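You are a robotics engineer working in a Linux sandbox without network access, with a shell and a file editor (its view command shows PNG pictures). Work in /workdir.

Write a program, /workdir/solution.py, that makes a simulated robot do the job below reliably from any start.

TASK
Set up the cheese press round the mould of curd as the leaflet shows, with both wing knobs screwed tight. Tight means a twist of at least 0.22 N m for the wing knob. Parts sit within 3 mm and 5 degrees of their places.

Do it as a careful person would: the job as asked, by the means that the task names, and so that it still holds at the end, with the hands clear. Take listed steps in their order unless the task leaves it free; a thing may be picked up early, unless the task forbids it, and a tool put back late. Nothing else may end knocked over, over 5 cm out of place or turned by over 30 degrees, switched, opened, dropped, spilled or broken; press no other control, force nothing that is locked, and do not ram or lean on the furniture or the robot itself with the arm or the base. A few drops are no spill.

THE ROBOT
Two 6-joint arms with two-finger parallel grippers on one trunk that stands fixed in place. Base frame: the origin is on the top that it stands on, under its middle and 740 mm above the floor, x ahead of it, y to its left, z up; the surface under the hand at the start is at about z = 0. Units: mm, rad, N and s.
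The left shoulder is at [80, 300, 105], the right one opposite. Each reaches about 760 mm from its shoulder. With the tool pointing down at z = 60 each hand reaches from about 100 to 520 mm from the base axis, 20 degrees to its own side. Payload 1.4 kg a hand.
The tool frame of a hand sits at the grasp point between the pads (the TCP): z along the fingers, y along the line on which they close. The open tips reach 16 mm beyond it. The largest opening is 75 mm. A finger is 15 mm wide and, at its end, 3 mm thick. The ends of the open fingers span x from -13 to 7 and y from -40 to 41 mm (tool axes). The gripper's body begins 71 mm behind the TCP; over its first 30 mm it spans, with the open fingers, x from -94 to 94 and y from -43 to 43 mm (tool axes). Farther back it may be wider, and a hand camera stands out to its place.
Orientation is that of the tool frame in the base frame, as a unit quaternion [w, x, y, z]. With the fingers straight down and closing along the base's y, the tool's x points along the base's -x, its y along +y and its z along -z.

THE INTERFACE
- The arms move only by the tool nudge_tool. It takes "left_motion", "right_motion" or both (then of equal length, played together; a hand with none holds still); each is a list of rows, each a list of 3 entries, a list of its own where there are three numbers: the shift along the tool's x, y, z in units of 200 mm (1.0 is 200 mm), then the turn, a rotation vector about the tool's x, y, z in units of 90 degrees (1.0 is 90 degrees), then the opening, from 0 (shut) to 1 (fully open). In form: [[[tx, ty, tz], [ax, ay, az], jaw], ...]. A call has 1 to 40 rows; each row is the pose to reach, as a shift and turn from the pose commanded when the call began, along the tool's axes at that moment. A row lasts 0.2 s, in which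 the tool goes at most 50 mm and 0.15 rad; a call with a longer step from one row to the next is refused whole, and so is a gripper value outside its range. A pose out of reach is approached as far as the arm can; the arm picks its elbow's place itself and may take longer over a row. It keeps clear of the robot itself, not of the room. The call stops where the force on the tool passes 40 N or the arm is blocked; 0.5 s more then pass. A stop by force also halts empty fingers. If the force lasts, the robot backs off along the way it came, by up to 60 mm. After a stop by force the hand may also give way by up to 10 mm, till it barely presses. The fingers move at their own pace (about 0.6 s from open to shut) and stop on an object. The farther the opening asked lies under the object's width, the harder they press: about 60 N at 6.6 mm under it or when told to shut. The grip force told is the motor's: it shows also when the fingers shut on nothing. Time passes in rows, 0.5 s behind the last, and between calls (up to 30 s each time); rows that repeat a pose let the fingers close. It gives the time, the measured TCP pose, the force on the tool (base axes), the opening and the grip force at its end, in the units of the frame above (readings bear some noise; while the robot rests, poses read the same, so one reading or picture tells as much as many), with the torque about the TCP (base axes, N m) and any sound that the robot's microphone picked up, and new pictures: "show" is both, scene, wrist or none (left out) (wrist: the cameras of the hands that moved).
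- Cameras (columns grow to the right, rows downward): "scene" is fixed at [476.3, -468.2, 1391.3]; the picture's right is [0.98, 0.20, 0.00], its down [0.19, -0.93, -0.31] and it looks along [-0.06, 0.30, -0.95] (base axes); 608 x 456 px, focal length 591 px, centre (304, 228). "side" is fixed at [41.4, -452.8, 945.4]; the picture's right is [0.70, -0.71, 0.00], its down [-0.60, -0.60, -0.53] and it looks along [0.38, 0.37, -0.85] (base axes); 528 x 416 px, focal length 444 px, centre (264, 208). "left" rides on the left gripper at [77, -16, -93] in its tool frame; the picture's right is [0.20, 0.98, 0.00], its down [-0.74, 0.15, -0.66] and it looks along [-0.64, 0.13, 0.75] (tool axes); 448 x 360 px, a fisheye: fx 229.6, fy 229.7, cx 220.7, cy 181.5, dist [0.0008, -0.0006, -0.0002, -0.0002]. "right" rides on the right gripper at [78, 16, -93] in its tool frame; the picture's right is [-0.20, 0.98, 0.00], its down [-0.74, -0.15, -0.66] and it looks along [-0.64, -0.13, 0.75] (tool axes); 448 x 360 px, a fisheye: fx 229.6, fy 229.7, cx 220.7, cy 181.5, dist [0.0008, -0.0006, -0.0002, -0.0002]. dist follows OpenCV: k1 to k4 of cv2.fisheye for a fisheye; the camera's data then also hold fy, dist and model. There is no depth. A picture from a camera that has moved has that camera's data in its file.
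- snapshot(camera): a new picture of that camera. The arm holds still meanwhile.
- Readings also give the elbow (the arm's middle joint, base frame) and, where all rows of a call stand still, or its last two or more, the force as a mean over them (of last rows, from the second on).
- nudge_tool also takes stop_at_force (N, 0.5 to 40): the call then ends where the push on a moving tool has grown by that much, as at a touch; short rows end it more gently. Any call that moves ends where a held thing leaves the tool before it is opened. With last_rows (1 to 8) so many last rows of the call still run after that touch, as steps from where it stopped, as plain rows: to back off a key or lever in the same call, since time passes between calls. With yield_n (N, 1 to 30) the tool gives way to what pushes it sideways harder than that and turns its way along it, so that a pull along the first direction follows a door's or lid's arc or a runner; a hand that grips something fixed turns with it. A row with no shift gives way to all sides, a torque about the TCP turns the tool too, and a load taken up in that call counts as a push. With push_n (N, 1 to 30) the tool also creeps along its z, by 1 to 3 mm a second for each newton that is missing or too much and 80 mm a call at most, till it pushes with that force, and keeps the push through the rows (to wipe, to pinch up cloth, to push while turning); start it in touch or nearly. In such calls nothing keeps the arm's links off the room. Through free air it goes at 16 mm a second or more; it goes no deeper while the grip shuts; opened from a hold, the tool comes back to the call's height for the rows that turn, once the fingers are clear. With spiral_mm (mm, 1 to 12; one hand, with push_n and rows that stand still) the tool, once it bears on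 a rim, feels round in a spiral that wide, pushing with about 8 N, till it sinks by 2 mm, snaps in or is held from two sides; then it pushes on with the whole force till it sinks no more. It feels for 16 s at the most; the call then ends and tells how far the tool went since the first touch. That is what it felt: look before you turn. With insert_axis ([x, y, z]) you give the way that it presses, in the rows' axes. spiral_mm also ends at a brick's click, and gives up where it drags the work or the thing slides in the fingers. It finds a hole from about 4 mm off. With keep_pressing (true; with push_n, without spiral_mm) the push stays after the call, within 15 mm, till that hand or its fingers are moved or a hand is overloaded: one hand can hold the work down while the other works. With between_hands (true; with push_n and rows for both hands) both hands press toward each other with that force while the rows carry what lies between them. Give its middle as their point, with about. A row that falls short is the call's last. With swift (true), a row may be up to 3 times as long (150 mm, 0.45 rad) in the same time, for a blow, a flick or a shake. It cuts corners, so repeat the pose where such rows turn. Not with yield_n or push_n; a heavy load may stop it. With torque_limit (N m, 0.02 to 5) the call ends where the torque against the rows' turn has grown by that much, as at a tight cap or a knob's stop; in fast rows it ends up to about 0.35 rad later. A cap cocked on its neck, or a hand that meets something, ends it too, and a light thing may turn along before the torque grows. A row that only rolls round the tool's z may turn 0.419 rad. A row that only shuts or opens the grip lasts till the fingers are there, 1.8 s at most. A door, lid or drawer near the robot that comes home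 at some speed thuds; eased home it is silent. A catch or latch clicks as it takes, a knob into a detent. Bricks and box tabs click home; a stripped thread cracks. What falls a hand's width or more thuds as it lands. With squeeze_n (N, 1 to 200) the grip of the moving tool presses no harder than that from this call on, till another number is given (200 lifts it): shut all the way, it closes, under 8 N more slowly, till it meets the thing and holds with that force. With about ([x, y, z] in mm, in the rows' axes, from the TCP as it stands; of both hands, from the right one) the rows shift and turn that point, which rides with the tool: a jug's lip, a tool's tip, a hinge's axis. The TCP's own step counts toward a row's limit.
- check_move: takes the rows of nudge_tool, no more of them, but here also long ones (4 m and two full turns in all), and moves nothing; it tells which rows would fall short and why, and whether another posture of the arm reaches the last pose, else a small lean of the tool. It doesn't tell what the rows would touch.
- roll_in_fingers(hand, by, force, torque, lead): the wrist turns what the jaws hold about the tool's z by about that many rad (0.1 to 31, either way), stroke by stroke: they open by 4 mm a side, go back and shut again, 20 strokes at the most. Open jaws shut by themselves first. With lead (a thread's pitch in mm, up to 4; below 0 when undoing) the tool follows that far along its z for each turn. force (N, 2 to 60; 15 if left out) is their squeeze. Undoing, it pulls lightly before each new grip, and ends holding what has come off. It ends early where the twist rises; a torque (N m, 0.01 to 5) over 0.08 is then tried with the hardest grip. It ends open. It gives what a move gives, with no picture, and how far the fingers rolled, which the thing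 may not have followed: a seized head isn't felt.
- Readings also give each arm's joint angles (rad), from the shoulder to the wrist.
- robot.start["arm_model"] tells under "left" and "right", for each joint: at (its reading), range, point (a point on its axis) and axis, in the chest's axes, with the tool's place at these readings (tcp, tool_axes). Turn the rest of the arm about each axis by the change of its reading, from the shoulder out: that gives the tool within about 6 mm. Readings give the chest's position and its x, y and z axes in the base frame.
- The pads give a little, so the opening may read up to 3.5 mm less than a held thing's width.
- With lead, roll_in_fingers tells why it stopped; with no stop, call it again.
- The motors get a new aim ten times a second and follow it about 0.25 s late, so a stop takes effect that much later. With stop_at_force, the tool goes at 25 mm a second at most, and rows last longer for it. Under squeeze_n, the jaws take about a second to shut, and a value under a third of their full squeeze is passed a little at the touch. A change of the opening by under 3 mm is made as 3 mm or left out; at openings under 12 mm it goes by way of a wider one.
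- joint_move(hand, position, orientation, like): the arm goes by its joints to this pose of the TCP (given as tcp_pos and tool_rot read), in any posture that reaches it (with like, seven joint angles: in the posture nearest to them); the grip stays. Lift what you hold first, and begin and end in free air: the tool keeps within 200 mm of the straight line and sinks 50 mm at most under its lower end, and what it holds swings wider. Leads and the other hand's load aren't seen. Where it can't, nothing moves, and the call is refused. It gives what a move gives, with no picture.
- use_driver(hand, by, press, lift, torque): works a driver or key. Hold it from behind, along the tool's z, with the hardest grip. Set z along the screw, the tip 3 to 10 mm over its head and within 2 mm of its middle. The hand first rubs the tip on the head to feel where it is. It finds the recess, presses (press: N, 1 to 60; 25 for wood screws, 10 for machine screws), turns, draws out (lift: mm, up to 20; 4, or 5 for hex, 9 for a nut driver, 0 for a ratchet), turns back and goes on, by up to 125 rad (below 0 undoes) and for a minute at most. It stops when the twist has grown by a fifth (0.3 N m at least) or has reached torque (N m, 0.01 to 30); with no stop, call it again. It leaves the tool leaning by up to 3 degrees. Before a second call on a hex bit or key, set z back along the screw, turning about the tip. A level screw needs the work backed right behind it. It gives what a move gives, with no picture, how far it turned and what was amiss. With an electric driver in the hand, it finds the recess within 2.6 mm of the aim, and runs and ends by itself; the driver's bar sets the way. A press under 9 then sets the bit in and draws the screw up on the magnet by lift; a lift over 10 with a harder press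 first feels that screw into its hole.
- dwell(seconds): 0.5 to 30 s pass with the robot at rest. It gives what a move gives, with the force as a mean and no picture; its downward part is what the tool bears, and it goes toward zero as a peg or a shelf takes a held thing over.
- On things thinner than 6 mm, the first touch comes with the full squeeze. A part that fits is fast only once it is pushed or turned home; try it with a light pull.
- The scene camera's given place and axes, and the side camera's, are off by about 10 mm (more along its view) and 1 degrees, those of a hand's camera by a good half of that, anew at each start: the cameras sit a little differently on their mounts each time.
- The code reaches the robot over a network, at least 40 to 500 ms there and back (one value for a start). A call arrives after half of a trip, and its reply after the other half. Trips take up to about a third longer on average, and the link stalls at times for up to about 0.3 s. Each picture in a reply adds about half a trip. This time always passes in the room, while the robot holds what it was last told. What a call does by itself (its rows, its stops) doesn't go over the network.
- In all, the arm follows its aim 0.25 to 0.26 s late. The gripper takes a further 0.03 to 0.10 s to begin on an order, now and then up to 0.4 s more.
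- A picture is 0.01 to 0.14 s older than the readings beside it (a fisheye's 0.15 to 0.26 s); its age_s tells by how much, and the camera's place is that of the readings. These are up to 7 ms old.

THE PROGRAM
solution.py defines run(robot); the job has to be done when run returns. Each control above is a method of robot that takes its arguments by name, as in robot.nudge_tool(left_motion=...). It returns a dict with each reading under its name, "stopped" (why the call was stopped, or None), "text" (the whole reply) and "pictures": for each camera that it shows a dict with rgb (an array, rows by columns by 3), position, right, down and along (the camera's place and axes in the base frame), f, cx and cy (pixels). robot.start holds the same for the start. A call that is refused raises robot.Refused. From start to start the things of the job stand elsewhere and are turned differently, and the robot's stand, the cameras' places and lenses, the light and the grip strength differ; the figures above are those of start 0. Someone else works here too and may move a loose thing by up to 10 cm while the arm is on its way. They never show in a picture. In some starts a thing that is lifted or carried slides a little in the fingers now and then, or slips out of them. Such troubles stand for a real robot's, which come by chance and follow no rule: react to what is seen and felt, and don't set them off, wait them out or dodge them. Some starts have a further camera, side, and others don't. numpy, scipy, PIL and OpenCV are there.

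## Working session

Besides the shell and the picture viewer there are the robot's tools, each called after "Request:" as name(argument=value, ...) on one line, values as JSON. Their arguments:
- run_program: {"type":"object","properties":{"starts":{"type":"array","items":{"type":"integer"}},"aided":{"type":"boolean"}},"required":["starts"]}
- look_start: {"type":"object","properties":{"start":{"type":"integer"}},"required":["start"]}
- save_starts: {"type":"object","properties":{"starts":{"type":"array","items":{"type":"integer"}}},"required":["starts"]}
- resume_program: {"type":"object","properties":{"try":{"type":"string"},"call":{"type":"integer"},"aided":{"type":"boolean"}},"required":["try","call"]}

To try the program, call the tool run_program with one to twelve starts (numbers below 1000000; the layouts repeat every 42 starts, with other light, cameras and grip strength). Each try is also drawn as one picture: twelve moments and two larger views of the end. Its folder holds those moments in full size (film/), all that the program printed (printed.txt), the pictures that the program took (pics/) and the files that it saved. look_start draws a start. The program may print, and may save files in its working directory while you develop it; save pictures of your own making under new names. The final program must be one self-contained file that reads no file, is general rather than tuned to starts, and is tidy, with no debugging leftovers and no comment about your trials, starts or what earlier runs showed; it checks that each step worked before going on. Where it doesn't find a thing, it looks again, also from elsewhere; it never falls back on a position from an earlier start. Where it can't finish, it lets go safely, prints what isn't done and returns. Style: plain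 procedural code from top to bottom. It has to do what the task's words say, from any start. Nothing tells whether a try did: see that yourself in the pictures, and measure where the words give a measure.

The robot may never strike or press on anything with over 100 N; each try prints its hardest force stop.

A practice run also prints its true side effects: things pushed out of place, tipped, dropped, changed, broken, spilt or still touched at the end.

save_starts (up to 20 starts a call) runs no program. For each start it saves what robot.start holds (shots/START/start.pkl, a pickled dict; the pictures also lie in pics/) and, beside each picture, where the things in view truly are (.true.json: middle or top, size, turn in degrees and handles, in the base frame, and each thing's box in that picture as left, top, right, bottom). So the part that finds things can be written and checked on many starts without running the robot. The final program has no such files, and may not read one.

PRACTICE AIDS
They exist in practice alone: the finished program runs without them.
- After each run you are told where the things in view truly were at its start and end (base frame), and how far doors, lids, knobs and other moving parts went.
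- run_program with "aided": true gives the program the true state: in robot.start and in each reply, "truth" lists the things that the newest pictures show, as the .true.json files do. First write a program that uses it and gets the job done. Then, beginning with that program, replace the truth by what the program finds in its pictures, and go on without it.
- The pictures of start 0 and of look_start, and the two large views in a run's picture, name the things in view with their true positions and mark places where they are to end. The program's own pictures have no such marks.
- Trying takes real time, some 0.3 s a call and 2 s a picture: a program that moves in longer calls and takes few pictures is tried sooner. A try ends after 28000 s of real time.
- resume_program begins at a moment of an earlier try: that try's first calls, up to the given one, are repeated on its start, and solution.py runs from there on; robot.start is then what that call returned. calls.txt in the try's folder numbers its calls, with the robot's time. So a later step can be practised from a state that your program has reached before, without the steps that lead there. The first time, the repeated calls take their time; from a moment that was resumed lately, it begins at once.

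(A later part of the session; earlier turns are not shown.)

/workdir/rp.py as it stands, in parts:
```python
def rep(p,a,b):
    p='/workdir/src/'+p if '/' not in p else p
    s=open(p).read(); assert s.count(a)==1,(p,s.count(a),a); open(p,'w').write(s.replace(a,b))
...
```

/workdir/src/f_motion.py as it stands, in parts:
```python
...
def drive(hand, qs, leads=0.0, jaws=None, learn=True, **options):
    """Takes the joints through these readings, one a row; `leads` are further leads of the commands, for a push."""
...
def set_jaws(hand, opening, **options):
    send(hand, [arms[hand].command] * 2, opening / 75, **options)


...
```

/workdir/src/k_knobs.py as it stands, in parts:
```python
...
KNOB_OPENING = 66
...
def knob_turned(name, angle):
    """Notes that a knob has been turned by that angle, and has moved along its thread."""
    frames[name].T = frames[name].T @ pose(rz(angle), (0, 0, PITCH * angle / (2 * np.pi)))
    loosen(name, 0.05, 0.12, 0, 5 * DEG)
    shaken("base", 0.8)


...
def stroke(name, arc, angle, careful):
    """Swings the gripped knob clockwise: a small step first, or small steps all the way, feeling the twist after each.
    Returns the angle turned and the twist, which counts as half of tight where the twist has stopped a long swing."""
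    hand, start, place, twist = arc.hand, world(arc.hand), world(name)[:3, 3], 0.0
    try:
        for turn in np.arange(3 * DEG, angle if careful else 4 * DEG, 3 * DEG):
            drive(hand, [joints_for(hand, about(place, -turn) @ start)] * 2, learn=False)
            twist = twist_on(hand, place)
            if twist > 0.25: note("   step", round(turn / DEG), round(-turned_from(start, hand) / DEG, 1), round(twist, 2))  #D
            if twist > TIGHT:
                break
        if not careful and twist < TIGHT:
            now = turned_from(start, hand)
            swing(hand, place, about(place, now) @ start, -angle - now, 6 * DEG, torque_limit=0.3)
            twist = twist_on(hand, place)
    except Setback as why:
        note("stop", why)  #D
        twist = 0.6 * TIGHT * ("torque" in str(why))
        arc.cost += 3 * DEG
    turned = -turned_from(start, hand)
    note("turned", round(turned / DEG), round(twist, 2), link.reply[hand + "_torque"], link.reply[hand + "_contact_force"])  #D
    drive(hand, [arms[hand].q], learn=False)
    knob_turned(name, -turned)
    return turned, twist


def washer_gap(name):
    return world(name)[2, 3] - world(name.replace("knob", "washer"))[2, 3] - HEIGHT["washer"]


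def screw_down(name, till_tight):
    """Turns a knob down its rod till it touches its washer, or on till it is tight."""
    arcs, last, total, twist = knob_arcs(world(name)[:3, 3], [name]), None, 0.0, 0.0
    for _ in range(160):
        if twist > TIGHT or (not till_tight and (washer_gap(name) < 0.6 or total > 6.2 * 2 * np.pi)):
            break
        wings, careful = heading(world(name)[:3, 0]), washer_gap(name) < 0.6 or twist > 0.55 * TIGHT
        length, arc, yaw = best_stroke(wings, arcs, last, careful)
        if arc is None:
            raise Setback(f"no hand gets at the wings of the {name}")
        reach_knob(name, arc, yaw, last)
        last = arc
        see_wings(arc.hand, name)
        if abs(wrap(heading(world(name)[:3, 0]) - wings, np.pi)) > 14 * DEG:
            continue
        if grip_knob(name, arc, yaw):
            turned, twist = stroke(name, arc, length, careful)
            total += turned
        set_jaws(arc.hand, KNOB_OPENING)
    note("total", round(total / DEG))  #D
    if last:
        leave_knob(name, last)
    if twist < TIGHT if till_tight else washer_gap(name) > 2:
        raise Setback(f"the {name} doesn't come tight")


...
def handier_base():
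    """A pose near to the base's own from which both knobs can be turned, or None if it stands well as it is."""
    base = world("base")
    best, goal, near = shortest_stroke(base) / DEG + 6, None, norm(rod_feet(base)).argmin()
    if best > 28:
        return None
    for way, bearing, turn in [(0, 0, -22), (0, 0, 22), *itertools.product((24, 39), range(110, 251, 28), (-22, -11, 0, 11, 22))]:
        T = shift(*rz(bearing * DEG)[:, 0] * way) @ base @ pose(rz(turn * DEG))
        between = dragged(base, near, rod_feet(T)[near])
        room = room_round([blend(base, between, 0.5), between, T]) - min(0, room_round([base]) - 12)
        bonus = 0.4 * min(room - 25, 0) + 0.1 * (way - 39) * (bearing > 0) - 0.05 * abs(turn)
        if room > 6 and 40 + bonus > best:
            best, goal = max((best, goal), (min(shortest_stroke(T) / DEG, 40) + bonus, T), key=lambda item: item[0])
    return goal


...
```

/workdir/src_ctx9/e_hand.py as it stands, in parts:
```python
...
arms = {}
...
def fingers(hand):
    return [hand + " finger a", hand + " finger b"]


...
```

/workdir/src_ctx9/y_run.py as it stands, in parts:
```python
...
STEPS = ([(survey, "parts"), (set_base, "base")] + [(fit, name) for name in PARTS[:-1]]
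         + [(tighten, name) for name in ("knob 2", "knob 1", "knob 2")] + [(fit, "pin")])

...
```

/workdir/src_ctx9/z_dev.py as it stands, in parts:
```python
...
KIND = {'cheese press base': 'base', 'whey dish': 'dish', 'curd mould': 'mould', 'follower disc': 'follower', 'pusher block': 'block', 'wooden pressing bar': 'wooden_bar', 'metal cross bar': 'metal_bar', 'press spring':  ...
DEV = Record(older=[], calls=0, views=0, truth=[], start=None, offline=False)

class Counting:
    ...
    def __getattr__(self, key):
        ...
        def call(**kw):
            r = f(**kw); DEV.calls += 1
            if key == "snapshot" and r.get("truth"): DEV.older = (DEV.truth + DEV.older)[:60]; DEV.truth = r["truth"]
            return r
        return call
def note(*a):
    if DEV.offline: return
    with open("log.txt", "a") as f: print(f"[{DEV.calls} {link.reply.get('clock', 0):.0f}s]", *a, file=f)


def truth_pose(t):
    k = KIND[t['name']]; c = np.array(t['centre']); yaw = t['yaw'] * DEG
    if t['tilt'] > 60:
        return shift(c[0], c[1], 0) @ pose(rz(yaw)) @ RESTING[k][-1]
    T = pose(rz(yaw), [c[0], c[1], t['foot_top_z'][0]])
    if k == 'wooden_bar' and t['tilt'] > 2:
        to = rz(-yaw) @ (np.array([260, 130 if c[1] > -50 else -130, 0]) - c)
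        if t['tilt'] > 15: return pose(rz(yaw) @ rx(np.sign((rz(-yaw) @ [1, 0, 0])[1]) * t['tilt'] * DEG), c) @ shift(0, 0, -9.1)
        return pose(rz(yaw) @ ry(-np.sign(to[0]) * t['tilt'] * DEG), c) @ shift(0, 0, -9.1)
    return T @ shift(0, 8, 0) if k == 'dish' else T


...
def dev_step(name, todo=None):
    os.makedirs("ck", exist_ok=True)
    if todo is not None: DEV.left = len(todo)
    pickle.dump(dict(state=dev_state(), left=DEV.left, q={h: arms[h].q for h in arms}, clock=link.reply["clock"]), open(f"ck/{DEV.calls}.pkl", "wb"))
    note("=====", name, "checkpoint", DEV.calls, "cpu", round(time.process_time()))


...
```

```bash
cd /workdir; W=150 ./lg 048_start12 | sed -n '1,175p' | grep -v "look" | cut -c1-135
```

```text
[408 plan knob 1 left cost 11.08 tilt 60 [ 0. 9.4 24.61] [[ 0. 1. 0. ]
 170. -111.6 9.17]]
[416 closed knob 1 47.2 [-2.05 -0.48 0.44]
[426 plan knob 1 right cost 2.19 tilt 90 [ -0. -11.95 15.11] None
[436 closed knob 1 47.5 [-0.95 -2.02 0.79]
[438 place knob 1 cost 0.57 drop 0
[446 lined up 4.2 [[-0.6, 0, 5.7]]
[446 belief - truth [ 2. -3. -8.]
[448 lined up 0.3 [[-0.3, 0.1, 5.7]]
[448 belief - truth [ 2. -1. 2.]
[452 sunk [[0.3, 0.6, 1.3]] [-0.5, 0, 1.2]
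[453 sunk [[1, 0.5, 0.4]] [1.8, 2.2, 3.5]
[457 rose 4.5 [0.8, -1, -4.6]
[461 placed knob 1 [ 95.09 -0.07 220.4 ]
[461 ===== turn knob 1 checkpoint 461 cpu 6
[469 grip right 17.5 len 68 tilt 85 roll 0 askew 12 gap 7.5 b471,189,0/-23 k558,152,220/92
[471 turned 67 0.1 [-0.01, 0.22, 0.08] [-2.9, -3.5, 0.8]
[490 grip left 17.8 len 68 tilt 51 roll 10 askew 18 gap 7.2 b471,189,0/-23 k558,151,220/25
[492 turned 66 0.08 [0.01, 0.44, 0.06] [-2.5, 0.4, 0.2]
[506 grip left 48.2 len 72 tilt 51 roll -10 askew 17 gap 6.9 b471,189,0/-23 k558,151,219/-41
[508 turned 71 0.13 [-0.16, 0, 0.1] [-4, 1.1, 0.7]
[514 grip left 17.2 len 72 tilt 51 roll -10 askew 36 gap 6.7 b471,189,0/-23 k558,151,219/-112
[516 turned 71 0.09 [0.07, 0.01, 0.05] [-3.8, 0.9, 0]
[523 grip left 12.8 len 72 tilt 51 roll -10 askew 24 gap 6.4 b471,188,0/-23 k558,151,219/148
[525 turned 71 0.09 [0.08, -0.02, 0.03] [-4.4, 1.2, -0.6]
[534 grip left 47.5 len 69 tilt 51 roll -10 askew -5 gap 6.3 b471,189,0/-23 k559,151,219/140
[536 LAG [ -6.32 12.42 -18.98 13.83 -25.28 -24.5 ] clock: 889.9 left_tcp_pos: [548.1, 155, 237.7] left_tool_rot: [0.399, 0.076, 0.907, 
[536 stop stopped in row 9 (left hand): the held thing left the tool; the commanded pose is now the measured one
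[536 turned 42 0 [0.14, -0.1, -0.07] [0.9, -0.6, 3.7]
[543 LAG [ 0.67 3.59 -5.77 7.15 -4. -4.32] clock: 904.8 left_tcp_pos: [552.3, 185.5, 251.8] left_tool_rot: [0.558, 0.406, 0.652, -0.316
[550 grip left 17.5 len 28 tilt 80 roll 0 askew 26 gap 6.4 b472,189,0/-23 k559,151,219/154
[552 LAG [ -0.38 5.93 -10.95 15.07 -2.67 -9.74] clock: 916.3 left_tcp_pos: [562.2, 155.2, 228.3] left_tool_rot: [0.512, 0.474, 0.603, -
[552 turned 25 0.1 [-0.17, -0.05, 0.06] [-3.2, -3, 1.1]
[554 LAG [-0.06 1.96 -5.84 8.71 -1.79 -5.36] clock: 918.6 left_tcp_pos: [563.4, 155.9, 225.2] left_tool_rot: [0.523, 0.461, 0.61, -0.37
[556 LAG [-0.3 1.13 -5.94 7.63 -4.5 -4.55] clock: 921.7 left_tcp_pos: [552.4, 184.2, 252.6] left_tool_rot: [0.56, 0.405, 0.651, -0.314]
[566 grip left 47.2 len 64 tilt 50 roll 0 askew 9 gap 6.3 b472,189,0/-23 k559,151,219/119
[568 turned 62 0.1 [-0.07, 0.34, 0.09] [-0.8, -0.7, 0.3]
[575 grip left 17.2 len 64 tilt 50 roll 0 askew 43 gap 6 b472,189,0/-23 k559,151,219/58
[577 turned 62 0.13 [-0.04, 0.29, 0.11] [-2.5, -0.4, -0.9]
[589 grip left 17 len 72 tilt 51 roll -10 askew 25 gap 5.8 b472,189,0/-23 k559,151,218/-32
[591 turned 70 0.13 [0.09, -0.06, 0.06] [-4.5, -0.4, 0]
[598 grip left 48.8 len 72 tilt 51 roll -10 askew 12 gap 5.7 b472,188,0/-23 k560,151,218/-45
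[600 turned 70 0.08 [-0.14, 0.14, 0.05] [-3.6, -0.4, -0.4]
[607 grip left 17 len 72 tilt 51 roll -10 askew 33 gap 5.4 b472,188,0/-23 k560,151,218/-115
[609 turned 70 0.09 [0.08, 0.13, 0.07] [-1.8, -0.8, -0.5]
[616 grip left 17 len 72 tilt 51 roll -10 askew 26 gap 5.2 b472,188,0/-23 k560,151,218/155
[618 turned 70 0.12 [0.04, 0.21, 0.08] [-3.4, -1.1, 0.1]
[627 grip left 49 len 72 tilt 51 roll -10 askew 7 gap 5.1 b472,188,0/-23 k560,151,218/125
[629 turned 70 0.09 [0.03, 0.33, 0.07] [-2.5, -1, -1.5]
[636 grip left 17 len 72 tilt 51 roll -10 askew 24 gap 4.9 b473,188,0/-23 k560,151,217/55
[638 turned 71 0.09 [0.3, -0.23, 0.08] [-2.5, -2.1, -3.8]
[645 grip left 8.2 len 72 tilt 51 roll -10 askew 19 gap 4.4 b473,189,0/-23 k560,151,217/-37
[647 turned 70 0.11 [-0.01, 0.11, 0.08] [-2.9, -0.9, 1.2]
[654 grip left 48.5 len 72 tilt 51 roll -10 askew 18 gap 4.5 b473,189,0/-23 k560,151,217/-41
[656 LAG [-0.36 3.48 -7.2 6. -3.63 -4.68] clock: 1086.8 left_tcp_pos: [559.2, 156.2, 241.4] left_tool_rot: [0.391, 0.256, 0.86, -0.205]
[656 turned 70 0.06 [-0.16, 0.04, 0.04] [-2, -1, 0.2]
[663 grip left 17.8 len 72 tilt 51 roll -10 askew 37 gap 4.3 b473,189,0/-23 k560,151,217/-111
[665 turned 70 0.09 [0.03, -0.07, 0.07] [-2, -1.6, -3.3]
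[672 grip left 17 len 72 tilt 51 roll -10 askew 30 gap 3.9 b473,189,0/-23 k560,151,216/155
[674 turned 70 0.08 [-0.06, -0.12, 0.05] [-2.4, -0.8, 0.6]
[681 grip left 48.5 len 72 tilt 51 roll -10 askew 9 gap 3.8 b473,188,0/-23 k561,151,216/127
[683 turned 69 0.11 [-0.2, 0.25, 0.1] [-0.5, -1, 0.6]
[690 grip left 18 len 72 tilt 51 roll -10 askew 26 gap 3.6 b473,188,0/-23 k561,151,216/57
[692 turned 70 0.1 [0.21, 0.03, 0.08] [-1.5, -2.1, -4.3]
[699 grip left 17.5 len 72 tilt 51 roll -10 askew 28 gap 3.3 b473,188,0/-23 k561,151,216/-27
[701 turned 70 0.1 [-0.03, 0.28, 0.09] [-0.8, -0.8, -0.4]
[708 grip left 48.5 len 72 tilt 51 roll -10 askew 10 gap 3.4 b473,188,0/-23 k561,151,216/-56
[710 turned 70 0.1 [-0.12, 0.25, 0.08] [-2, -0.8, 0.2]
[717 grip left 18.2 len 72 tilt 51 roll -10 askew 22 gap 3.1 b473,188,0/-23 k561,151,215/-127
[719 turned 71 0.09 [0.29, 0.01, 0.06] [-2.6, -2.7, -3.5]
[726 grip left 18 len 72 tilt 51 roll -10 askew 32 gap 2.7 b473,188,0/-23 k561,151,215/152
[728 turned 70 0.1 [0.1, 0.09, 0.06] [-1.5, -2.2, -4]
[735 grip left 48.5 len 72 tilt 51 roll -10 askew 9 gap 2.7 b473,188,0/-23 k561,151,215/128
[737 turned 70 0.09 [-0.13, 0.29, 0.08] [-1.1, -0.6, -0.2]
[744 grip left 17.5 len 72 tilt 51 roll -10 askew 26 gap 2.4 b473,188,0/-23 k561,151,215/57
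[746 turned 70 0.11 [0.12, 0.08, 0.1] [-1.5, -2.6, -0.3]
[753 LAG [-0.1 3.59 -5.7 7.1 -3.93 -4.36] clock: 1253.3 left_tcp_pos: [552.7, 185.5, 249.9] left_tool_rot: [0.56, 0.41, 0.647, -0.317] 
[760 grip left 17.5 len 28 tilt 80 roll 0 askew 28 gap 2 b473,188,0/-23 k561,151,215/-25
[762 LAG [ -0.22 5.76 -11.37 16.04 -3.48 -11.12] clock: 1265.2 left_tcp_pos: [564.2, 156, 229.8] left_tool_rot: [0.512, 0.479, 0.594, -
[762 turned 26 0.11 [-0.25, 0.21, 0.09] [-1.3, -3.6, 0.5]
[763 LAG [ 0.09 1.77 -5.51 8.29 -1.46 -5.22] clock: 1266 left_tcp_pos: [564.2, 155.9, 230.3] left_tool_rot: [0.52, 0.472, 0.592, -0.395
[764 LAG [ 0.11 1.87 -6.41 9.98 -1.68 -6.34] clock: 1267.5 left_tcp_pos: [565.2, 156.1, 228.2] left_tool_rot: [0.521, 0.469, 0.594, -0.
[766 LAG [-0.2 0.91 -6.56 8.57 -4.14 -5.03] clock: 1270.6 left_tcp_pos: [553, 182.6, 250.9] left_tool_rot: [0.558, 0.413, 0.642, -0.325
[776 grip left 47.5 len 64 tilt 50 roll 0 askew 9 gap 1.9 b473,188,0/-23 k561,151,214/-63
[778 turned 61 0.06 [-0.05, 0.34, 0.05] [-2, -0.7, 0.1]
[785 grip left 17.2 len 64 tilt 50 roll 0 askew 39 gap 1.7 b473,188,0/-23 k561,151,214/-125
[787 turned 62 0.12 [0.07, 0.23, 0.11] [-1.6, -0.3, -0.3]
[799 grip left 47 len 72 tilt 51 roll -10 askew 26 gap 1.5 b474,188,0/-23 k561,151,214/148
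[801 turned 70 0.02 [-0.09, -0.03, -0.01] [-3.1, 0.5, -3.5]
[802 SETBACK stopped in row 1 (left hand): the held thing left the tool; the commanded pose is now the measured one
[809 placed knob 1 seen [0.64] [ 95.98 0.37 214.81] high -5.7 lean 0.2
[818 grip right 17.5 len 68 tilt 90 roll 0 askew 35 gap 1.1 b474,188,0/-23 k561,151,214/127
[820 turned 67 0.06 [0.08, 0.02, 0.03] [-2.5, -3.6, 0.1]
[833 grip left 18.5 len 59 tilt 51 roll -10 askew 12 gap 0.9 b474,188,0/-23 k562,151,213/31
[835 turned 59 0.11 [0.44, 0.14, 0.09] [-2.9, 0.3, 0.4]
[847 grip left 48.5 len 60 tilt 70 roll -10 askew 15 gap 0.5 b474,188,0/-23 k562,151,213/-28
[849 turned 59 0.09 [-0.07, 0.12, 0.09] [4.7, -1.9, 0.8]
[851 total 186
[853 truth base [474, 188, 112] [0, 224] -23 0
[853 truth knob [562, 151, 225] [213, 237] -28 0
[853 mine [559.91 149.28 211.37] -87 base [470.42 186.37 -2. ] -23.3
[853 ===== fit knob 2 checkpoint 853 cpu 37
[853 plan knob 2 right cost 5.22 tilt 80 [ -0. -12.1 17.21] None
[863 closed knob 2 47.2 [0.69 0.05 0.49]
[865 place knob 2 cost 0.55 drop 0
[872 lined up 7.8 [[-1.4, -0.5, 4.9]]
[872 belief - truth [ 9. -0. -0.]
[876 lined up 1.3 [[-0.4, 0, 8.4]]
[876 belief - truth [3. 3. 3.]
[880 sunk [[0.4, 2.3, 1.6]] [0.7, 0.1, 1.8]
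[881 sunk [[-0.3, 3.7, -0.3]] [0.6, 1.6, 3.1]
[885 rose 2.4 [1.1, -4, -3.9]
[889 placed knob 2 [-95.13 0.51 219.96]
[889 ===== turn knob 2 checkpoint 889 cpu 40
[897 grip right 17.8 len 106 tilt 90 roll 0 askew -1 gap 7.1 b474,188,0/-23 k387,226,220/104 k562,151,213/-87
[899 turned 99 0.07 [0.05, -0.04, 0.04] [-0.6, -3.3, -0.3]
[905 grip right 47 len 97 tilt 90 roll 0 askew 0 gap 6.8 b474,188,0/-23 k387,225,220/4 k562,151,213/-87
[907 turned 96 0.05 [0.08, 0, 0.02] [0.5, -3.3, 0.2]
[914 grip right 17.8 len 91 tilt 90 roll 0 askew -2 gap 6.5 b474,188,0/-23 k386,225,219/-92 k562,152,213/-87
[916 turned 91 0.08 [0.08, 0.19, 0.04] [-0.3, -3.8, 0.3]
[923 grip right 47 len 91 tilt 90 roll 0 askew -1 gap 6.3 b474,188,0/-23 k386,225,219/177 k562,152,213/-87
[925 turned 90 0.16 [0.17, 0.21, 0.12] [0, -3.6, 0.1]
[932 grip right 17.8 len 89 tilt 90 roll 0 askew -2 gap 6.1 b474,188,0/-23 k386,225,219/86 k561,152,213/-87
[934 turned 88 0.09 [0.04, 0.04, 0.05] [-0.2, -4.3, 0]
[941 grip right 47 len 91 tilt 90 roll 0 askew -2 gap 5.6 b474,188,0/-23 k386,225,218/-3 k561,152,213/-87
[943 turned 90 0.1 [0.04, 0.05, 0.06] [0.4, -4.4, -0.3]
[950 grip right 18 len 89 tilt 90 roll 0 askew -1 gap 5.3 b474,188,0/-23 k386,225,218/-93 k561,152,213/-87
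[952 turned 88 0.13 [-0.13, -0.2, 0.08] [-0.2, -4.8, 0.5]
[959 grip right 47 len 91 tilt 90 roll 0 askew -1 gap 5 b474,188,0/-23 k386,225,218/178 k561,152,213/-87
[961 turned 90 0.1 [0.2, 0.21, 0.06] [0, -3.9, -0.3]
[967 grip right 17.8 len 90 tilt 90 roll 0 askew 0 gap 4.6 b474,188,0/-23 k386,225,217/88 k561,152,213/-87
[969 turned 89 0.11 [0.05, 0.01, 0.06] [0.6, -4.9, 0.7]
[976 grip right 47 len 91 tilt 90 roll 0 askew 1 gap 4.3 b474,188,0/-23 k386,225,217/-1 k561,152,213/-87
[978 turned 90 0.11 [0.1, 0.01, 0.06] [0, -4.4, -0.1]
[985 grip right 17.8 len 93 tilt 90 roll 0 askew -4 gap 3.9 b474,188,0/-23 k386,224,217/-92 k561,152,213/-87
[987 turned 92 0.14 [-0.02, 0.11, 0.09] [-0.2, -4.7, 0.9]
[994 grip right 47.2 len 91 tilt 90 roll 0 askew -4 gap 3.6 b474,188,0/-23 k386,224,216/175 k561,152,213/-87
[996 turned 90 0.08 [-0.04, 0.08, 0.03] [-0.1, -4.5, -0.7]
[1001 grip right 17.8 len 87 tilt 90 roll 0 askew -1 gap 3.3 b474,188,0/-22 k386,224,216/85 k561,152,213/-87
[1003 turned 86 0.1 [-0.1, 0.07, 0.06] [-0.5, -3.8, -0.1]
[1010 grip right 47 len 91 tilt 90 roll 0 askew 0 gap 3.1 b474,188,0/-22 k386,224,216/-2 k561,152,213/-87
[1012 turned 90 0.1 [0.12, 0.1, 0.06] [0.9, -3.9, 0.3]
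[1019 grip right 17.8 len 91 tilt 90 roll 0 askew -1 gap 2.9 b473,188,0/-22 k386,224,216/-92 k561,152,213/-87
[1021 turned 90 0.11 [-0.05, 0.04, 0.06] [-0.7, -4.8, 0.8]
[1028 grip right 47 len 91 tilt 90 roll 0 askew -1 gap 2.6 b473,188,0/-22 k386,224,215/178 k561,152,213/-87
[1030 turned 90 0.1 [0.1, 0.27, 0.06] [1.7, -3.5, 0.2]
[1037 grip right 17.8 len 91 tilt 90 roll 0 askew -2 gap 2.3 b473,188,0/-22 k386,224,215/88 k561,152,213/-87
[1039 turned 90 0.11 [-0.04, 0.12, 0.06] [-0.9, -5, -0.7]
[1046 grip right 47 len 91 tilt 90 roll 0 askew -1 gap 1.9 b473,188,0/-22 k386,224,215/-2 k561,152,213/-87
[1048 turned 90 0.06 [0.25, 0.05, 0.02] [0.5, -4.1, -0.8]
[1054 grip right 17.8 len 90 tilt 90 roll 0 askew -1 gap 1.7 b473,188,0/-22 k386,224,214/-93 k561,152,213/-87
[1056 turned 89 0.11 [-0.04, -0.11, 0.06] [-0.7, -4.9, 0.3]
[1063 grip right 47 len 91 tilt 90 roll 0 askew 0 gap 1.3 b473,188,0/-22 k386,224,214/178 k561,152,213/-87
[1065 turned 90 0.07 [0.05, 0.21, 0.02] [-0.4, -5.2, -0.4]
[1072 grip right 17.8 len 91 tilt 90 roll 0 askew -1 gap 1 b473,188,0/-22 k386,224,214/88 k561,152,213/-87
[1074 turned 90 0.15 [-0.22, -0.14, 0.1] [-0.2, -4.4, 0.3]
[1081 grip right 47 len 91 tilt 90 roll 0 askew -2 gap 0.8 b473,188,0/-22 k385,224,213/-3 k561,152,213/-87
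[1083 turned 90 0.09 [0.04, 0.26, 0.06] [0.4, -3, -0.2]
[1085 total 1986
[1087 truth base [473, 188, 112] [0, 224] -22 0
[1087 truth knob [385, 224, 225] [213, 237] -3 0
[1087 truth knob [561, 152, 225] [213, 237] -87 0
[1087 mine [384.6 223.08 213.92] 86.9 base [470.92 185.9 -0.22] -22.9
[1087 ===== tighten knob 2 checkpoint 1087 cpu 52
[1095 grip left 47 len 74 tilt 60 roll 0 askew 1 gap 0.6 b473,188,0/-22 k385,224,213/-93 k561,152,213/-87
[1114 turned 57 0.11 [0.05, -0.07, 0.1] [-1.4, -1.4, -1.7]
[1120 grip left 17.8 len 108 tilt 60 roll 0 askew 0 gap 0.4 b473,188,0/-22 k385,224,213/-150 k561,152,213/-87
[1139 turned 56 0.11 [0.03, 0.1, 0.1] [0.3, -1.2, 0.9]
[1144 grip left 17.8 len 51 tilt 60 roll 0 askew 0 gap 0.2 b473,188,0/-22 k385,224,213/154 k561,152,213/-87
[1161 turned 51 0.09 [0.14, -0.06, 0.08] [-0.9, -3, -0.5]
[1167 grip left 47 len 90 tilt 60 roll 0 askew 3 gap 0.3 b473,188,0/-22 k385,224,212/104 k561,152,213/-87
```

```bash
cd /workdir; ls runs | cut -d_ -f1 | uniq -c | awk '$1>1' | tr '\n' ';'; echo; for r in runs/044_* runs/043_*; do echo $r $(stat -c %y $r/solution.py | cut -c12-19) $(ls -t --time-style=full-iso -l $r/dbg | tail -1 | awk '{print $7}' | cut -c1-8) $(stat -c %y $r/log.txt | cut -c12-19) $(grep -a '=====' $r/log.txt | tail -1); done; free -m; df -h /workdir | tail -1; du -sh runs
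```

```text
      6 009;      2 010;      3 012;      2 013;      3 014;      2 015;      3 018;      4 030;      5 038;      4 043;      4 044;
runs/044_start12 14:28:56 14:28:58 14:47:48 [408 654s] ===== fit knob 1 checkpoint 408 cpu 64
runs/044_start16 14:28:56 14:28:58 14:46:18 [390 768s] ===== fit metal_bar checkpoint 390 cpu 62
runs/044_start3 14:28:56 14:28:58 14:51:42 [510 860s] ===== fit knob 1 checkpoint 510 cpu 85
runs/044_start5 14:28:56 14:28:58 14:53:54 [282 571s] ===== fit wooden_bar checkpoint 282 cpu 89
runs/043_start12 11:34:02 11:34:03 11:53:53 [55 149s] ===== fit dish checkpoint 55 cpu 37
runs/043_start16 11:34:01 11:34:02 11:55:50 [43 99s] ===== fit dish checkpoint 43 cpu 24
runs/043_start3 11:34:01 11:34:03 11:53:10 [54 99s] ===== fit dish checkpoint 54 cpu 25
runs/043_start5 11:34:02 11:34:03 11:52:39 [61 256s] ===== fit dish checkpoint 61 cpu 53
               total        used        free      shared  buff/cache   available
Mem:            3984         290        3774          13          86        3694
Swap:              0           0           0
/dev/vda        252G  4.3G   77G   6% /
2.6G	runs
```

```bash
cd /workdir; cat src/h_look.py
```

```text
# ---------------------------------------------------------------- looking

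SEEN = 0.3


def take_view(camera):
    picture = link.robot.snapshot(camera=camera)["pictures"][camera]
    if camera + " camera" not in frames:
        left, _, right = np.linalg.svd(np.array([picture["right"], picture["down"], picture["along"]]).T)
        put(camera + " camera", pose(left @ right, picture["position"]), (12, 20, 1.2 * DEG, 1.2 * DEG))
    view = make_view(camera + " camera", picture)
    view.witness = (camera, link.reply["clock"]) if camera in SIDE else camera
    view.picture = picture  #D
    return view


def doubt(name):
    """The standard error of a thing's own place."""
    block = frames[name].block
    return np.sqrt(belief.cov[block[:3], block[:3]].max())


def shaken(name, mm):
    """Allows for a thing having shifted by about that much on what it stands on."""
    shape = MODELS[frames[name].kind]
    upright = abs(world(name)[2, 2]) > 0.9
    loosen(name, mm, 0.1 * mm, 0.0, 0.0 if frames[name].kind in ROUND and upright else min(mm / shape.radius, 0.2))


def rest_at(name, T, mm, parent=None, height=0.3, lean=0.2 * DEG):
    """Takes a thing to stand at the pose T, give or take so many mm."""
    put(name, T, (0, height, lean, 0), parent, kind_of(name))
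    shaken(name, mm)


def slid(name, mm):
    """Allows for a held thing having slid between the pads, mostly up or down, and swivelled."""
    frame = frames[name]
    swivel = min(mm * 1.2 * DEG, 8 * DEG)
    back = inv(frame.T)
    shifts = back[:3, :3] @ np.column_stack([np.diag([0.3, 0.2, 0.3]), world(frame.parent)[2, :3] * [1, 0, 1]]) * mm
    turn = np.vstack([np.cross(back[:3, 3], back[:3, :3].T).T, back[:3, :3]])
    ways = np.hstack([np.vstack([shifts, np.zeros((3, 4))]), turn * [0.4 * swivel, swivel, 0.4 * swivel]])
    if frame.kind in ROUND:
        ways[5] = 0
    belief.cov[np.ix_(frame.block, frame.block)] += ways @ ways.T


def shown(view, name):
    """Whether enough of a thing is in the view to judge it."""
    shape = MODELS[frames[name].kind]
    size = shape.radius * view.f / norm(middle_of(name) - world(view.camera)[:3, 3])
    return size > 5 and len(outline(view, name).points) > max(12, 1.0 * min(size, 60))


def match_among(view, name, guesses):
    """Fits a thing from the likeliest of several poses, of which the first is favoured, and keeps the best fit."""
    frame, rated = frames[name], []
    for k, T in enumerate(guesses):
        frame.T = inv(world(frame.parent)) @ T
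        edges = outline(view, name, 1.5)
        if len(edges.points) >= 6:
            pixels, normals, _, weights = linearise(edges)
            rated.append((map_scores(view, pixels, normals, weights) + (k == 0), k))
    frame.T = inv(world(frame.parent)) @ guesses[0]
    before, best = remember(), (0.0, remember())
    for _, k in sorted(rated, reverse=True)[:5]:
        frame.T = inv(world(frame.parent)) @ guesses[k]
        best = max(best, (match(view, [name]) + 0.04 * (k == 0), remember()), key=lambda item: item[0])
        restore(before)
    restore(best[1])


def match_together(view, names):
    """Fits a view to these things, leaving out those that don't agree with it, and returns the others."""
    before = remember()
    match(view, names)
    good = [name for name in names if agreement(outline(view, name)) >= SEEN]
    if len(good) < len(names):
        restore(before)
        match(view, good)
    return good


def line_up(view, camera, names):
    """Fits a view to the things in it; if many don't agree, tries again, allowing for a larger error of the camera."""
    before = remember()
    good = match_together(view, names)
    if len(good) < 0.7 * len(names):
        first = remember()
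        restore(before)
        if camera in SIDE:
            lose_posture(camera, 5)
        else:
            loosen(view.camera, 8, 12, 0.8 * DEG, 0.8 * DEG)
        again = match_together(view, names)
        note("  lined up anew", len(good), len(again), "of", len(names))  #D
        if len(again) > max(len(good), 1) or ("base" in again and "base" not in good):
            return again
        restore(first)
    return good


def look(camera, *wanted, guesses=None):
    """Takes a picture and corrects the filter by it. Returns how well each thing that should show agrees with it.
    `guesses` are motions, in the room's axes, that the first wanted thing may have made."""
    view = link.view = take_view(camera)
    unsure = wanted[0] if guesses is not None else None
    if unsure:
        guesses = inv(world(frames[unsure].parent)) @ guesses @ world(unsure)
    eye = world(view.camera)[:3, 3]
    for name in things():
        shaken(name, 0.1)
    if camera in SIDE and arms[camera].gap > 30 and not arms[camera].held and doubt(view.camera) > 0.35:
        match(view, fingers(camera), SEEN)
    held = [arm.held for arm in arms.values() if arm.held]
    if camera in SIDE and arms[camera].held:
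        match(view, [arms[camera].held], SEEN)
    around = sorted(things(), key=lambda name: norm(middle_of(name) - eye) - 2 * MODELS[frames[name].kind].radius)
    around = [name for name in around if name != "leaflet" and shown(view, name)]
    around = [name for k, name in enumerate(around) if k < 9 or name in wanted]
    around = [name for name in around if name != unsure]
    known = line_up(view, camera, [name for name in around if doubt(name) < 1.6] or around)
    for name in around:
        if name not in known or doubt(name) > 1:
            match(view, [name], SEEN + 0.05)
    if unsure:
        match_among(view, unsure, world(frames[unsure].parent) @ guesses)
        around.append(unsure)
    for hand in SIDE:
        if hand != camera and norm(world(hand)[:3, 3] - eye) < 420:
            match(view, fingers(hand) + [name for name in held if name == arms[hand].held and kind_of(name) != "knob"], SEEN)
    found = {name: agreement(outline(view, name)) for name in around + [name for name in held if shown(view, name)]}
    trace_view(view, found, wanted)  #D
    return found


def sight(hand, name):
    if look(hand, name).get(name, 0) < SEEN:
        raise Setback(f"the {name} isn't where it was")


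PARKED = {hand: pose(rz(65 * DEG * side), arm_foot(hand)) @ pose(ry(-20 * DEG) @ DOWN, (230, 0, 240)) for hand, side in SIDE.items()}


def park(hand):
    if way_length(world(hand), PARKED[hand]) > 40:
        travel(hand, PARKED[hand])


def room_beside(hand, qs, other_poses):
    """The clearance of these joint readings, with the other tool where it is and at each of the given poses."""
    other, balls = arms[OTHER[hand]], carried_balls(hand, 75)
    room, now = clearance(hand, qs, balls, limit=60), other.q
    for T in other_poses:
        other.q = joints_for(OTHER[hand], T)
        locate_hand(OTHER[hand])
        room = np.minimum(room, clearance(hand, qs, balls[:1], things(), limit=60))
    other.q = now
    locate_hand(OTHER[hand])
    return room


def viewpoints(hand, points, distance, steepness, across=None, other_poses=()):
    """Tool poses from which the hand's camera sees the points, the best first: near to the given distance and
    steepness, and if possible square to the direction `across`."""
    random, n, target = np.random.default_rng(2), 4000, np.mean(points, 0)
    bearing = heading(target - arm_foot(hand)) + random.uniform(-1.7, 1.7, n)
    steep, far = np.clip(steepness + random.normal(size=n) * 0.3, 0.1, 1.5), distance * np.exp(random.uniform(-0.1, 0.8, n))
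    ray = np.column_stack([np.cos(bearing) * np.cos(steep), np.sin(bearing) * np.cos(steep), -np.sin(steep)])
    angles = np.column_stack([bearing + np.pi / 2, np.pi / 2 + steep, random.normal(size=n) * 0.6, -random.uniform(15, 27, n) * DEG])
    R = Rotation.from_euler("ZXZ", angles[:, :3]).as_matrix() @ Rotation.from_euler("x", angles[:, 3:]).as_matrix()
    T = np.tile(np.eye(4), (n, 1, 1))
    T[:, :3, :3], T[:, :3, 3] = R, target - ray * far[:, None]
    T = T @ inv(frames[hand + " camera"].T)
    qs = joints_for(hand, T)
    cost = 2 * np.log(far / distance) + (steep - steepness) ** 2 + 0.15 * angles[:, 2] ** 2
    if across is not None:
        cost += 2.5 * (np.cos(bearing - heading(across))) ** 2
    best = [k for k in np.argsort(cost) if joint_room(qs[k]) > 0.12 and T[k, 2, 3] > 70 and abs(T[k, 2, 1]) < 0.85][:150]
    best = [k for k, room in zip(best, room_beside(hand, qs[best], other_poses) if best else []) if room > 32][:40]
    own = [hand] + fingers(hand)
    for k in best:
        cost[k] += 4 * hidden(target - ray[k] * far[k], np.array(points), own, [OTHER[hand]]).mean()
    return [T[k] for k in sorted(best, key=lambda k: cost[k])]


def go_and_see(hand, points, distance, steepness, across=None, other_poses=()):
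    """Takes the hand to where its camera sees the points; tells whether there is such a place."""
    for T in viewpoints(hand, points, distance, steepness, across, other_poses)[:3]:
        try:
            travel(hand, T, 75)
            return True
        except Setback:
            continue
    return False


def go_to_see(points, distance, steepness, across=None):
    """Takes the handier hand to where its camera sees the points and returns it, or None if neither gets there."""
    for hand in sorted(SIDE, key=lambda hand: norm(np.mean(points, 0) - arm_foot(hand))):
        park(OTHER[hand])
        if go_and_see(hand, points, distance, steepness, across):
            return hand
    return None


# ---------------------------------------------------------------- searching

PATROL = np.array([(x, y, 0.0) for x in (380, 200, 560) for y in (0, 250, -250, 480, -480)])


def find_leaflet(view):
    """Fits the leaflet by itself, as its few long edges could mislead the filter, and keeps the best fit of all views."""
    leaflet = frames["leaflet"]
    fits = [(link.leaflet_fit, world("leaflet"), leaflet.parent)]
    for _, _, T in sightings(view, "leaflet")[:6]:
        rating = try_pose(view, "leaflet", T) * colour_fit(view, "leaflet")[1]
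        fits.append((rating, world("leaflet"), None if view.fisheye else view.camera))
    link.leaflet_fit, T, parent = max(fits, key=lambda fit: fit[0])
    put("leaflet", T, (0, 0, 0, 0), parent, "leaflet" if link.leaflet_fit > 0.15 else None)


def find_rest(view):
    """Seeks the bars' rest, which they mostly hide, to either side under the metal bar."""
    bar, fits = world("metal_bar"), []
    for side in (-33, 33):
        put("rest", pose(rz(heading(bar[:3, 0])), (*bar[:2, 3], 0)) @ shift(0, side, 0), (2, 0.3, 0, 1 * DEG), None, "rest")
        before = remember()
        fits.append((match(view, ["rest"]), world("rest")))
        restore(before)
    fit, T = max(fits, key=lambda item: item[0])
    note("rest", [round(f, 2) for f, _ in fits])  #D
    if fit > 0.45:
        rest_at("rest", T, 3)
    else:
        forget("rest")


def search(camera, names):
    """Checks these things against a new picture, forgets those that it belies, and seeks those that are missing."""
    seen = look(camera, *names)
    for name in set(names) & set(seen):
        colour, in_sight = colour_fit(link.view, name)
        ray, witnesses = apply(inv(world(link.view.camera)), middle_of(name)), frames[name].witnesses
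        fair = in_sight > 0.7 and (camera not in SIDE or (norm(ray) < 400 and angle_between(ray, UP) < 40 * DEG))
        if in_sight > 0.4 and seen[name] * colour > 0.9 * LIKELY.get(kind_of(name), 0.45):
            witnesses.add(link.view.witness)
        elif fair and seen[name] * colour < (0.28 if len(witnesses) < 2 else 0.12):
            note("  forgot", name, round(seen[name], 2), round(colour, 2), round(in_sight, 2))  #D
            forget(name)
    discover(link.view, [name for name in names if name not in things() and name != "leaflet"])
    if "leaflet" in names:
        find_leaflet(link.view)
    if "metal_bar" in names and "metal_bar" in things() and "rest" not in things() and shown(link.view, "metal_bar"):
        find_rest(link.view)
    note("search", camera, "unsure", [n for n in names if len(frames[n].witnesses) == 1], "missing", [n for n in names if n not in things()]); trace_view(link.view, {}, ())  #D


def find(names):
    """Seeks things with every camera, then from close by, till each has been seen from two places."""
    for camera in link.cameras + list(SIDE):
        search(camera, names)
    for hand in SIDE:
        park(hand)
    for camera in link.cameras:
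        search(camera, names)
    visited = []
    for _ in range(len(names) + len(PATROL) + 3):
        known = things()
        places = [middle_of(name) for name in names if name in known and len(frames[name].witnesses) < 2 and name != "leaflet"]
        places += [middle_of(part) for stand, part in (("rest", "metal_bar"), ("board", "washer 1")) if part in names and part in known and stand not in known]
        if set(names) - set(known) - {"board"}:
            places += list(PATROL)
        places = [place for place in places if all(norm(place - other) > 50 for other in visited)]
        if not places:
            break
        visited.append(places[0])
        hand = go_to_see(places[:1], 250, 1.2)
        if hand:
            search(hand, names)


def find_press():
    """Looks from above whether the press still stands where it did, and follows it if it doesn't."""
    for camera in link.cameras:
        shaken("base", 3)
        if look(camera, "base").get("base", 1) < SEEN:
            loosen("base", 40, 0, 0, 8 * DEG)
            match(link.view, [name for name in things() if "base" in chain(name)], SEEN)


def aim_spout(view, reach):
    """Turns the dish by up to so many degrees, till its spout fits a view. Tells whether the view shows that well enough."""
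    sides = SPOUT.edges[(SPOUT.edges[:, 1] < -62) & (np.abs(SPOUT.edges[:, 4]) > 0.9)]
    angles = np.arange(-reach, reach, 0.2) * DEG
    T = inv(world(view.camera)) @ world("dish") @ np.array([pose(rz(angle)) for angle in angles])
    pixels = project(view, carry(T, sides))
    normals = (project(view, carry(T, sides[:, :3] + sides[:, 3:6])) - pixels)[..., ::-1] * [1, -1]
    spots = project(view, carry(T, np.array([(x, y, 17.7) for y in (-68, -71, -74, -86) for x in (-6, -2, 2, 6)])))
    colour = cv2.remap(colour_map(view, "dish"), spots.astype(np.float32), None, cv2.INTER_LINEAR) @ np.repeat([1, 1, 1, -2.5], 4) / 12
    values = maximum_filter1d(map_values(view, pixels, normals), 5, axis=0)
    scores = np.sqrt(np.prod([np.maximum(values[:, sides[:, 0] * side > 0].mean(1), 0) for side in (-1, 1)], 0))
    best = (scores * (0.3 + colour)).argmax()
    weights = np.maximum(scores - 0.8 * scores[best], 0) * (np.abs(angles - angles[best]) < 3 * DEG) + 1e-9
    askance = abs(unit(apply(T[best], SPOUT.middle)) @ T[best, :3, 0])
    view.spout = (scores[best], askance, weights @ angles / weights.sum() / DEG, colour[best]); note("spout", np.array(view.spout))  #D
    if scores[best] < 0.47 or colour[best] < 0.25 or askance > 0.55:
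        return False
    frames["dish"].T = frames["dish"].T @ pose(rz(weights @ angles / weights.sum()))
    return True


def see_spout():
    """Looks down on the dish from close by, to learn which way its spout points."""
    for steepness in (1.4, 1.1, 1.5):
        hand = go_to_see(apply(world("dish"), turns(8)[:, :3, 0] * 70 + 20 * UP), 260 - 50 * steepness, steepness)
        if hand:
            shaken("dish", 1)
            sight(hand, "dish")
            if (frames["dish"].parent and aim_spout(link.view, 20)) or aim_spout(link.view, 180):
                return
    raise Setback("the dish's spout isn't seen")
```

```bash
cd /workdir; cp -r src src_ctx10; cat > e1.py <<'E'
from rp import *
rep("y_run.py", '''         + [(tighten, name) for name in ("knob 2", "knob 1", "knob 2")] + [(fit, "pin")])''', '''         + [(tighten, "knob 2"), (tighten, "knob 1"), (fit, "pin")])''')
rep("y_run.py", '''        except Setback as why:
            print(f"{step.__name__} {name}: {why}")
            note("SETBACK", why)  #D
''', '''        except Exception as why:
            print(f"{step.__name__} {name}: {why}")
            dev_setback(why)  #D
''')
rep("k_knobs.py", '''[(0, 0, -22), (0, 0, 22), *itertools.product((24, 39), range(110, 251, 28), (-22, -11, 0, 11, 22))]''', '''[(0, 0, -18), (0, 0, 22), *itertools.product((24, 37), range(110, 251, 28), (-18, -9, 0, 11, 22))]''')
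rep("k_knobs.py", '''0.1 * (way - 39)''', '''0.1 * (way - 37)''')
rep("k_knobs.py", '''    drive(hand, [arms[hand].q], learn=False)
    knob_turned(name, -turned)
    return turned, twist
''', '''    knob_turned(name, -turned)
    return turned, twist


def ease_off(hand):
    """Takes the strain off the arm and opens its fingers."""
    try:
        drive(hand, [arms[hand].q] * 5, jaws=[0] + [KNOB_OPENING / 75] * 4, learn=False)
    except Setback:
        set_jaws(hand, KNOB_OPENING)
''')
rep("k_knobs.py", '''            total += turned
        set_jaws(arc.hand, KNOB_OPENING)
''', '''            total += turned
        ease_off(arc.hand)
''')
rep("z_dev.py", '''def truth_pose(t):''', '''def dev_setback(why):
    import traceback
    note("SETBACK", why, "" if isinstance(why, Setback) else "EXCEPTION " + traceback.format_exc())


def truth_pose(t):''')
rep("z_dev.py", '''            r = f(**kw); DEV.calls += 1
''', '''            r = f(**kw); DEV.calls += 1
            if r.get("clock", 0) > DEV.cap or time.time() - DEV.t0 > DEV.wall: note("OUT OF TIME"); raise SystemExit
''')
rep("z_dev.py", '''offline=False)''', '''offline=False, cap=3600, wall=5700, t0=time.time())''')
rep("z_dev.py", '''"cpu", round(time.process_time()))''', '''"cpu", round(time.process_time()), "wall", round(time.time() - DEV.t0), "MB", __import__("resource").getrusage(0).ru_maxrss // 1024)''')
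E
cat rp.py; ./py e1.py; grep -n "def set_jaws" -A3 src/f_motion.py; grep -n "arm.jaw" src/*.py | head -20; ./build.py dev; ./py -c "import solution"
```

```text
def rep(p,a,b):
    p='/workdir/src/'+p if '/' not in p else p
    s=open(p).read(); assert s.count(a)==1,(p,s.count(a),a); open(p,'w').write(s.replace(a,b))
def cut(p,a,b,new):
    p='/workdir/src/'+p if '/' not in p else p
    s=open(p).read(); i=s.index(a); j=s.index(b,i) if b else len(s); open(p,'w').write(s[:i]+new+s[j:])
133:def set_jaws(hand, opening, **options):
134-    send(hand, [arms[hand].command] * 2, opening / 75, **options)
135-
136-
src/f_motion.py:69:        arm.command, arm.jaw = part[-1]
src/f_motion.py:87:    send(hand, np.array(commands) + leads, arm.jaw if jaws is None else jaws, **options)
src/y_run.py:34:    if arm.jaw > 0.1:
dev 2848 lines
```

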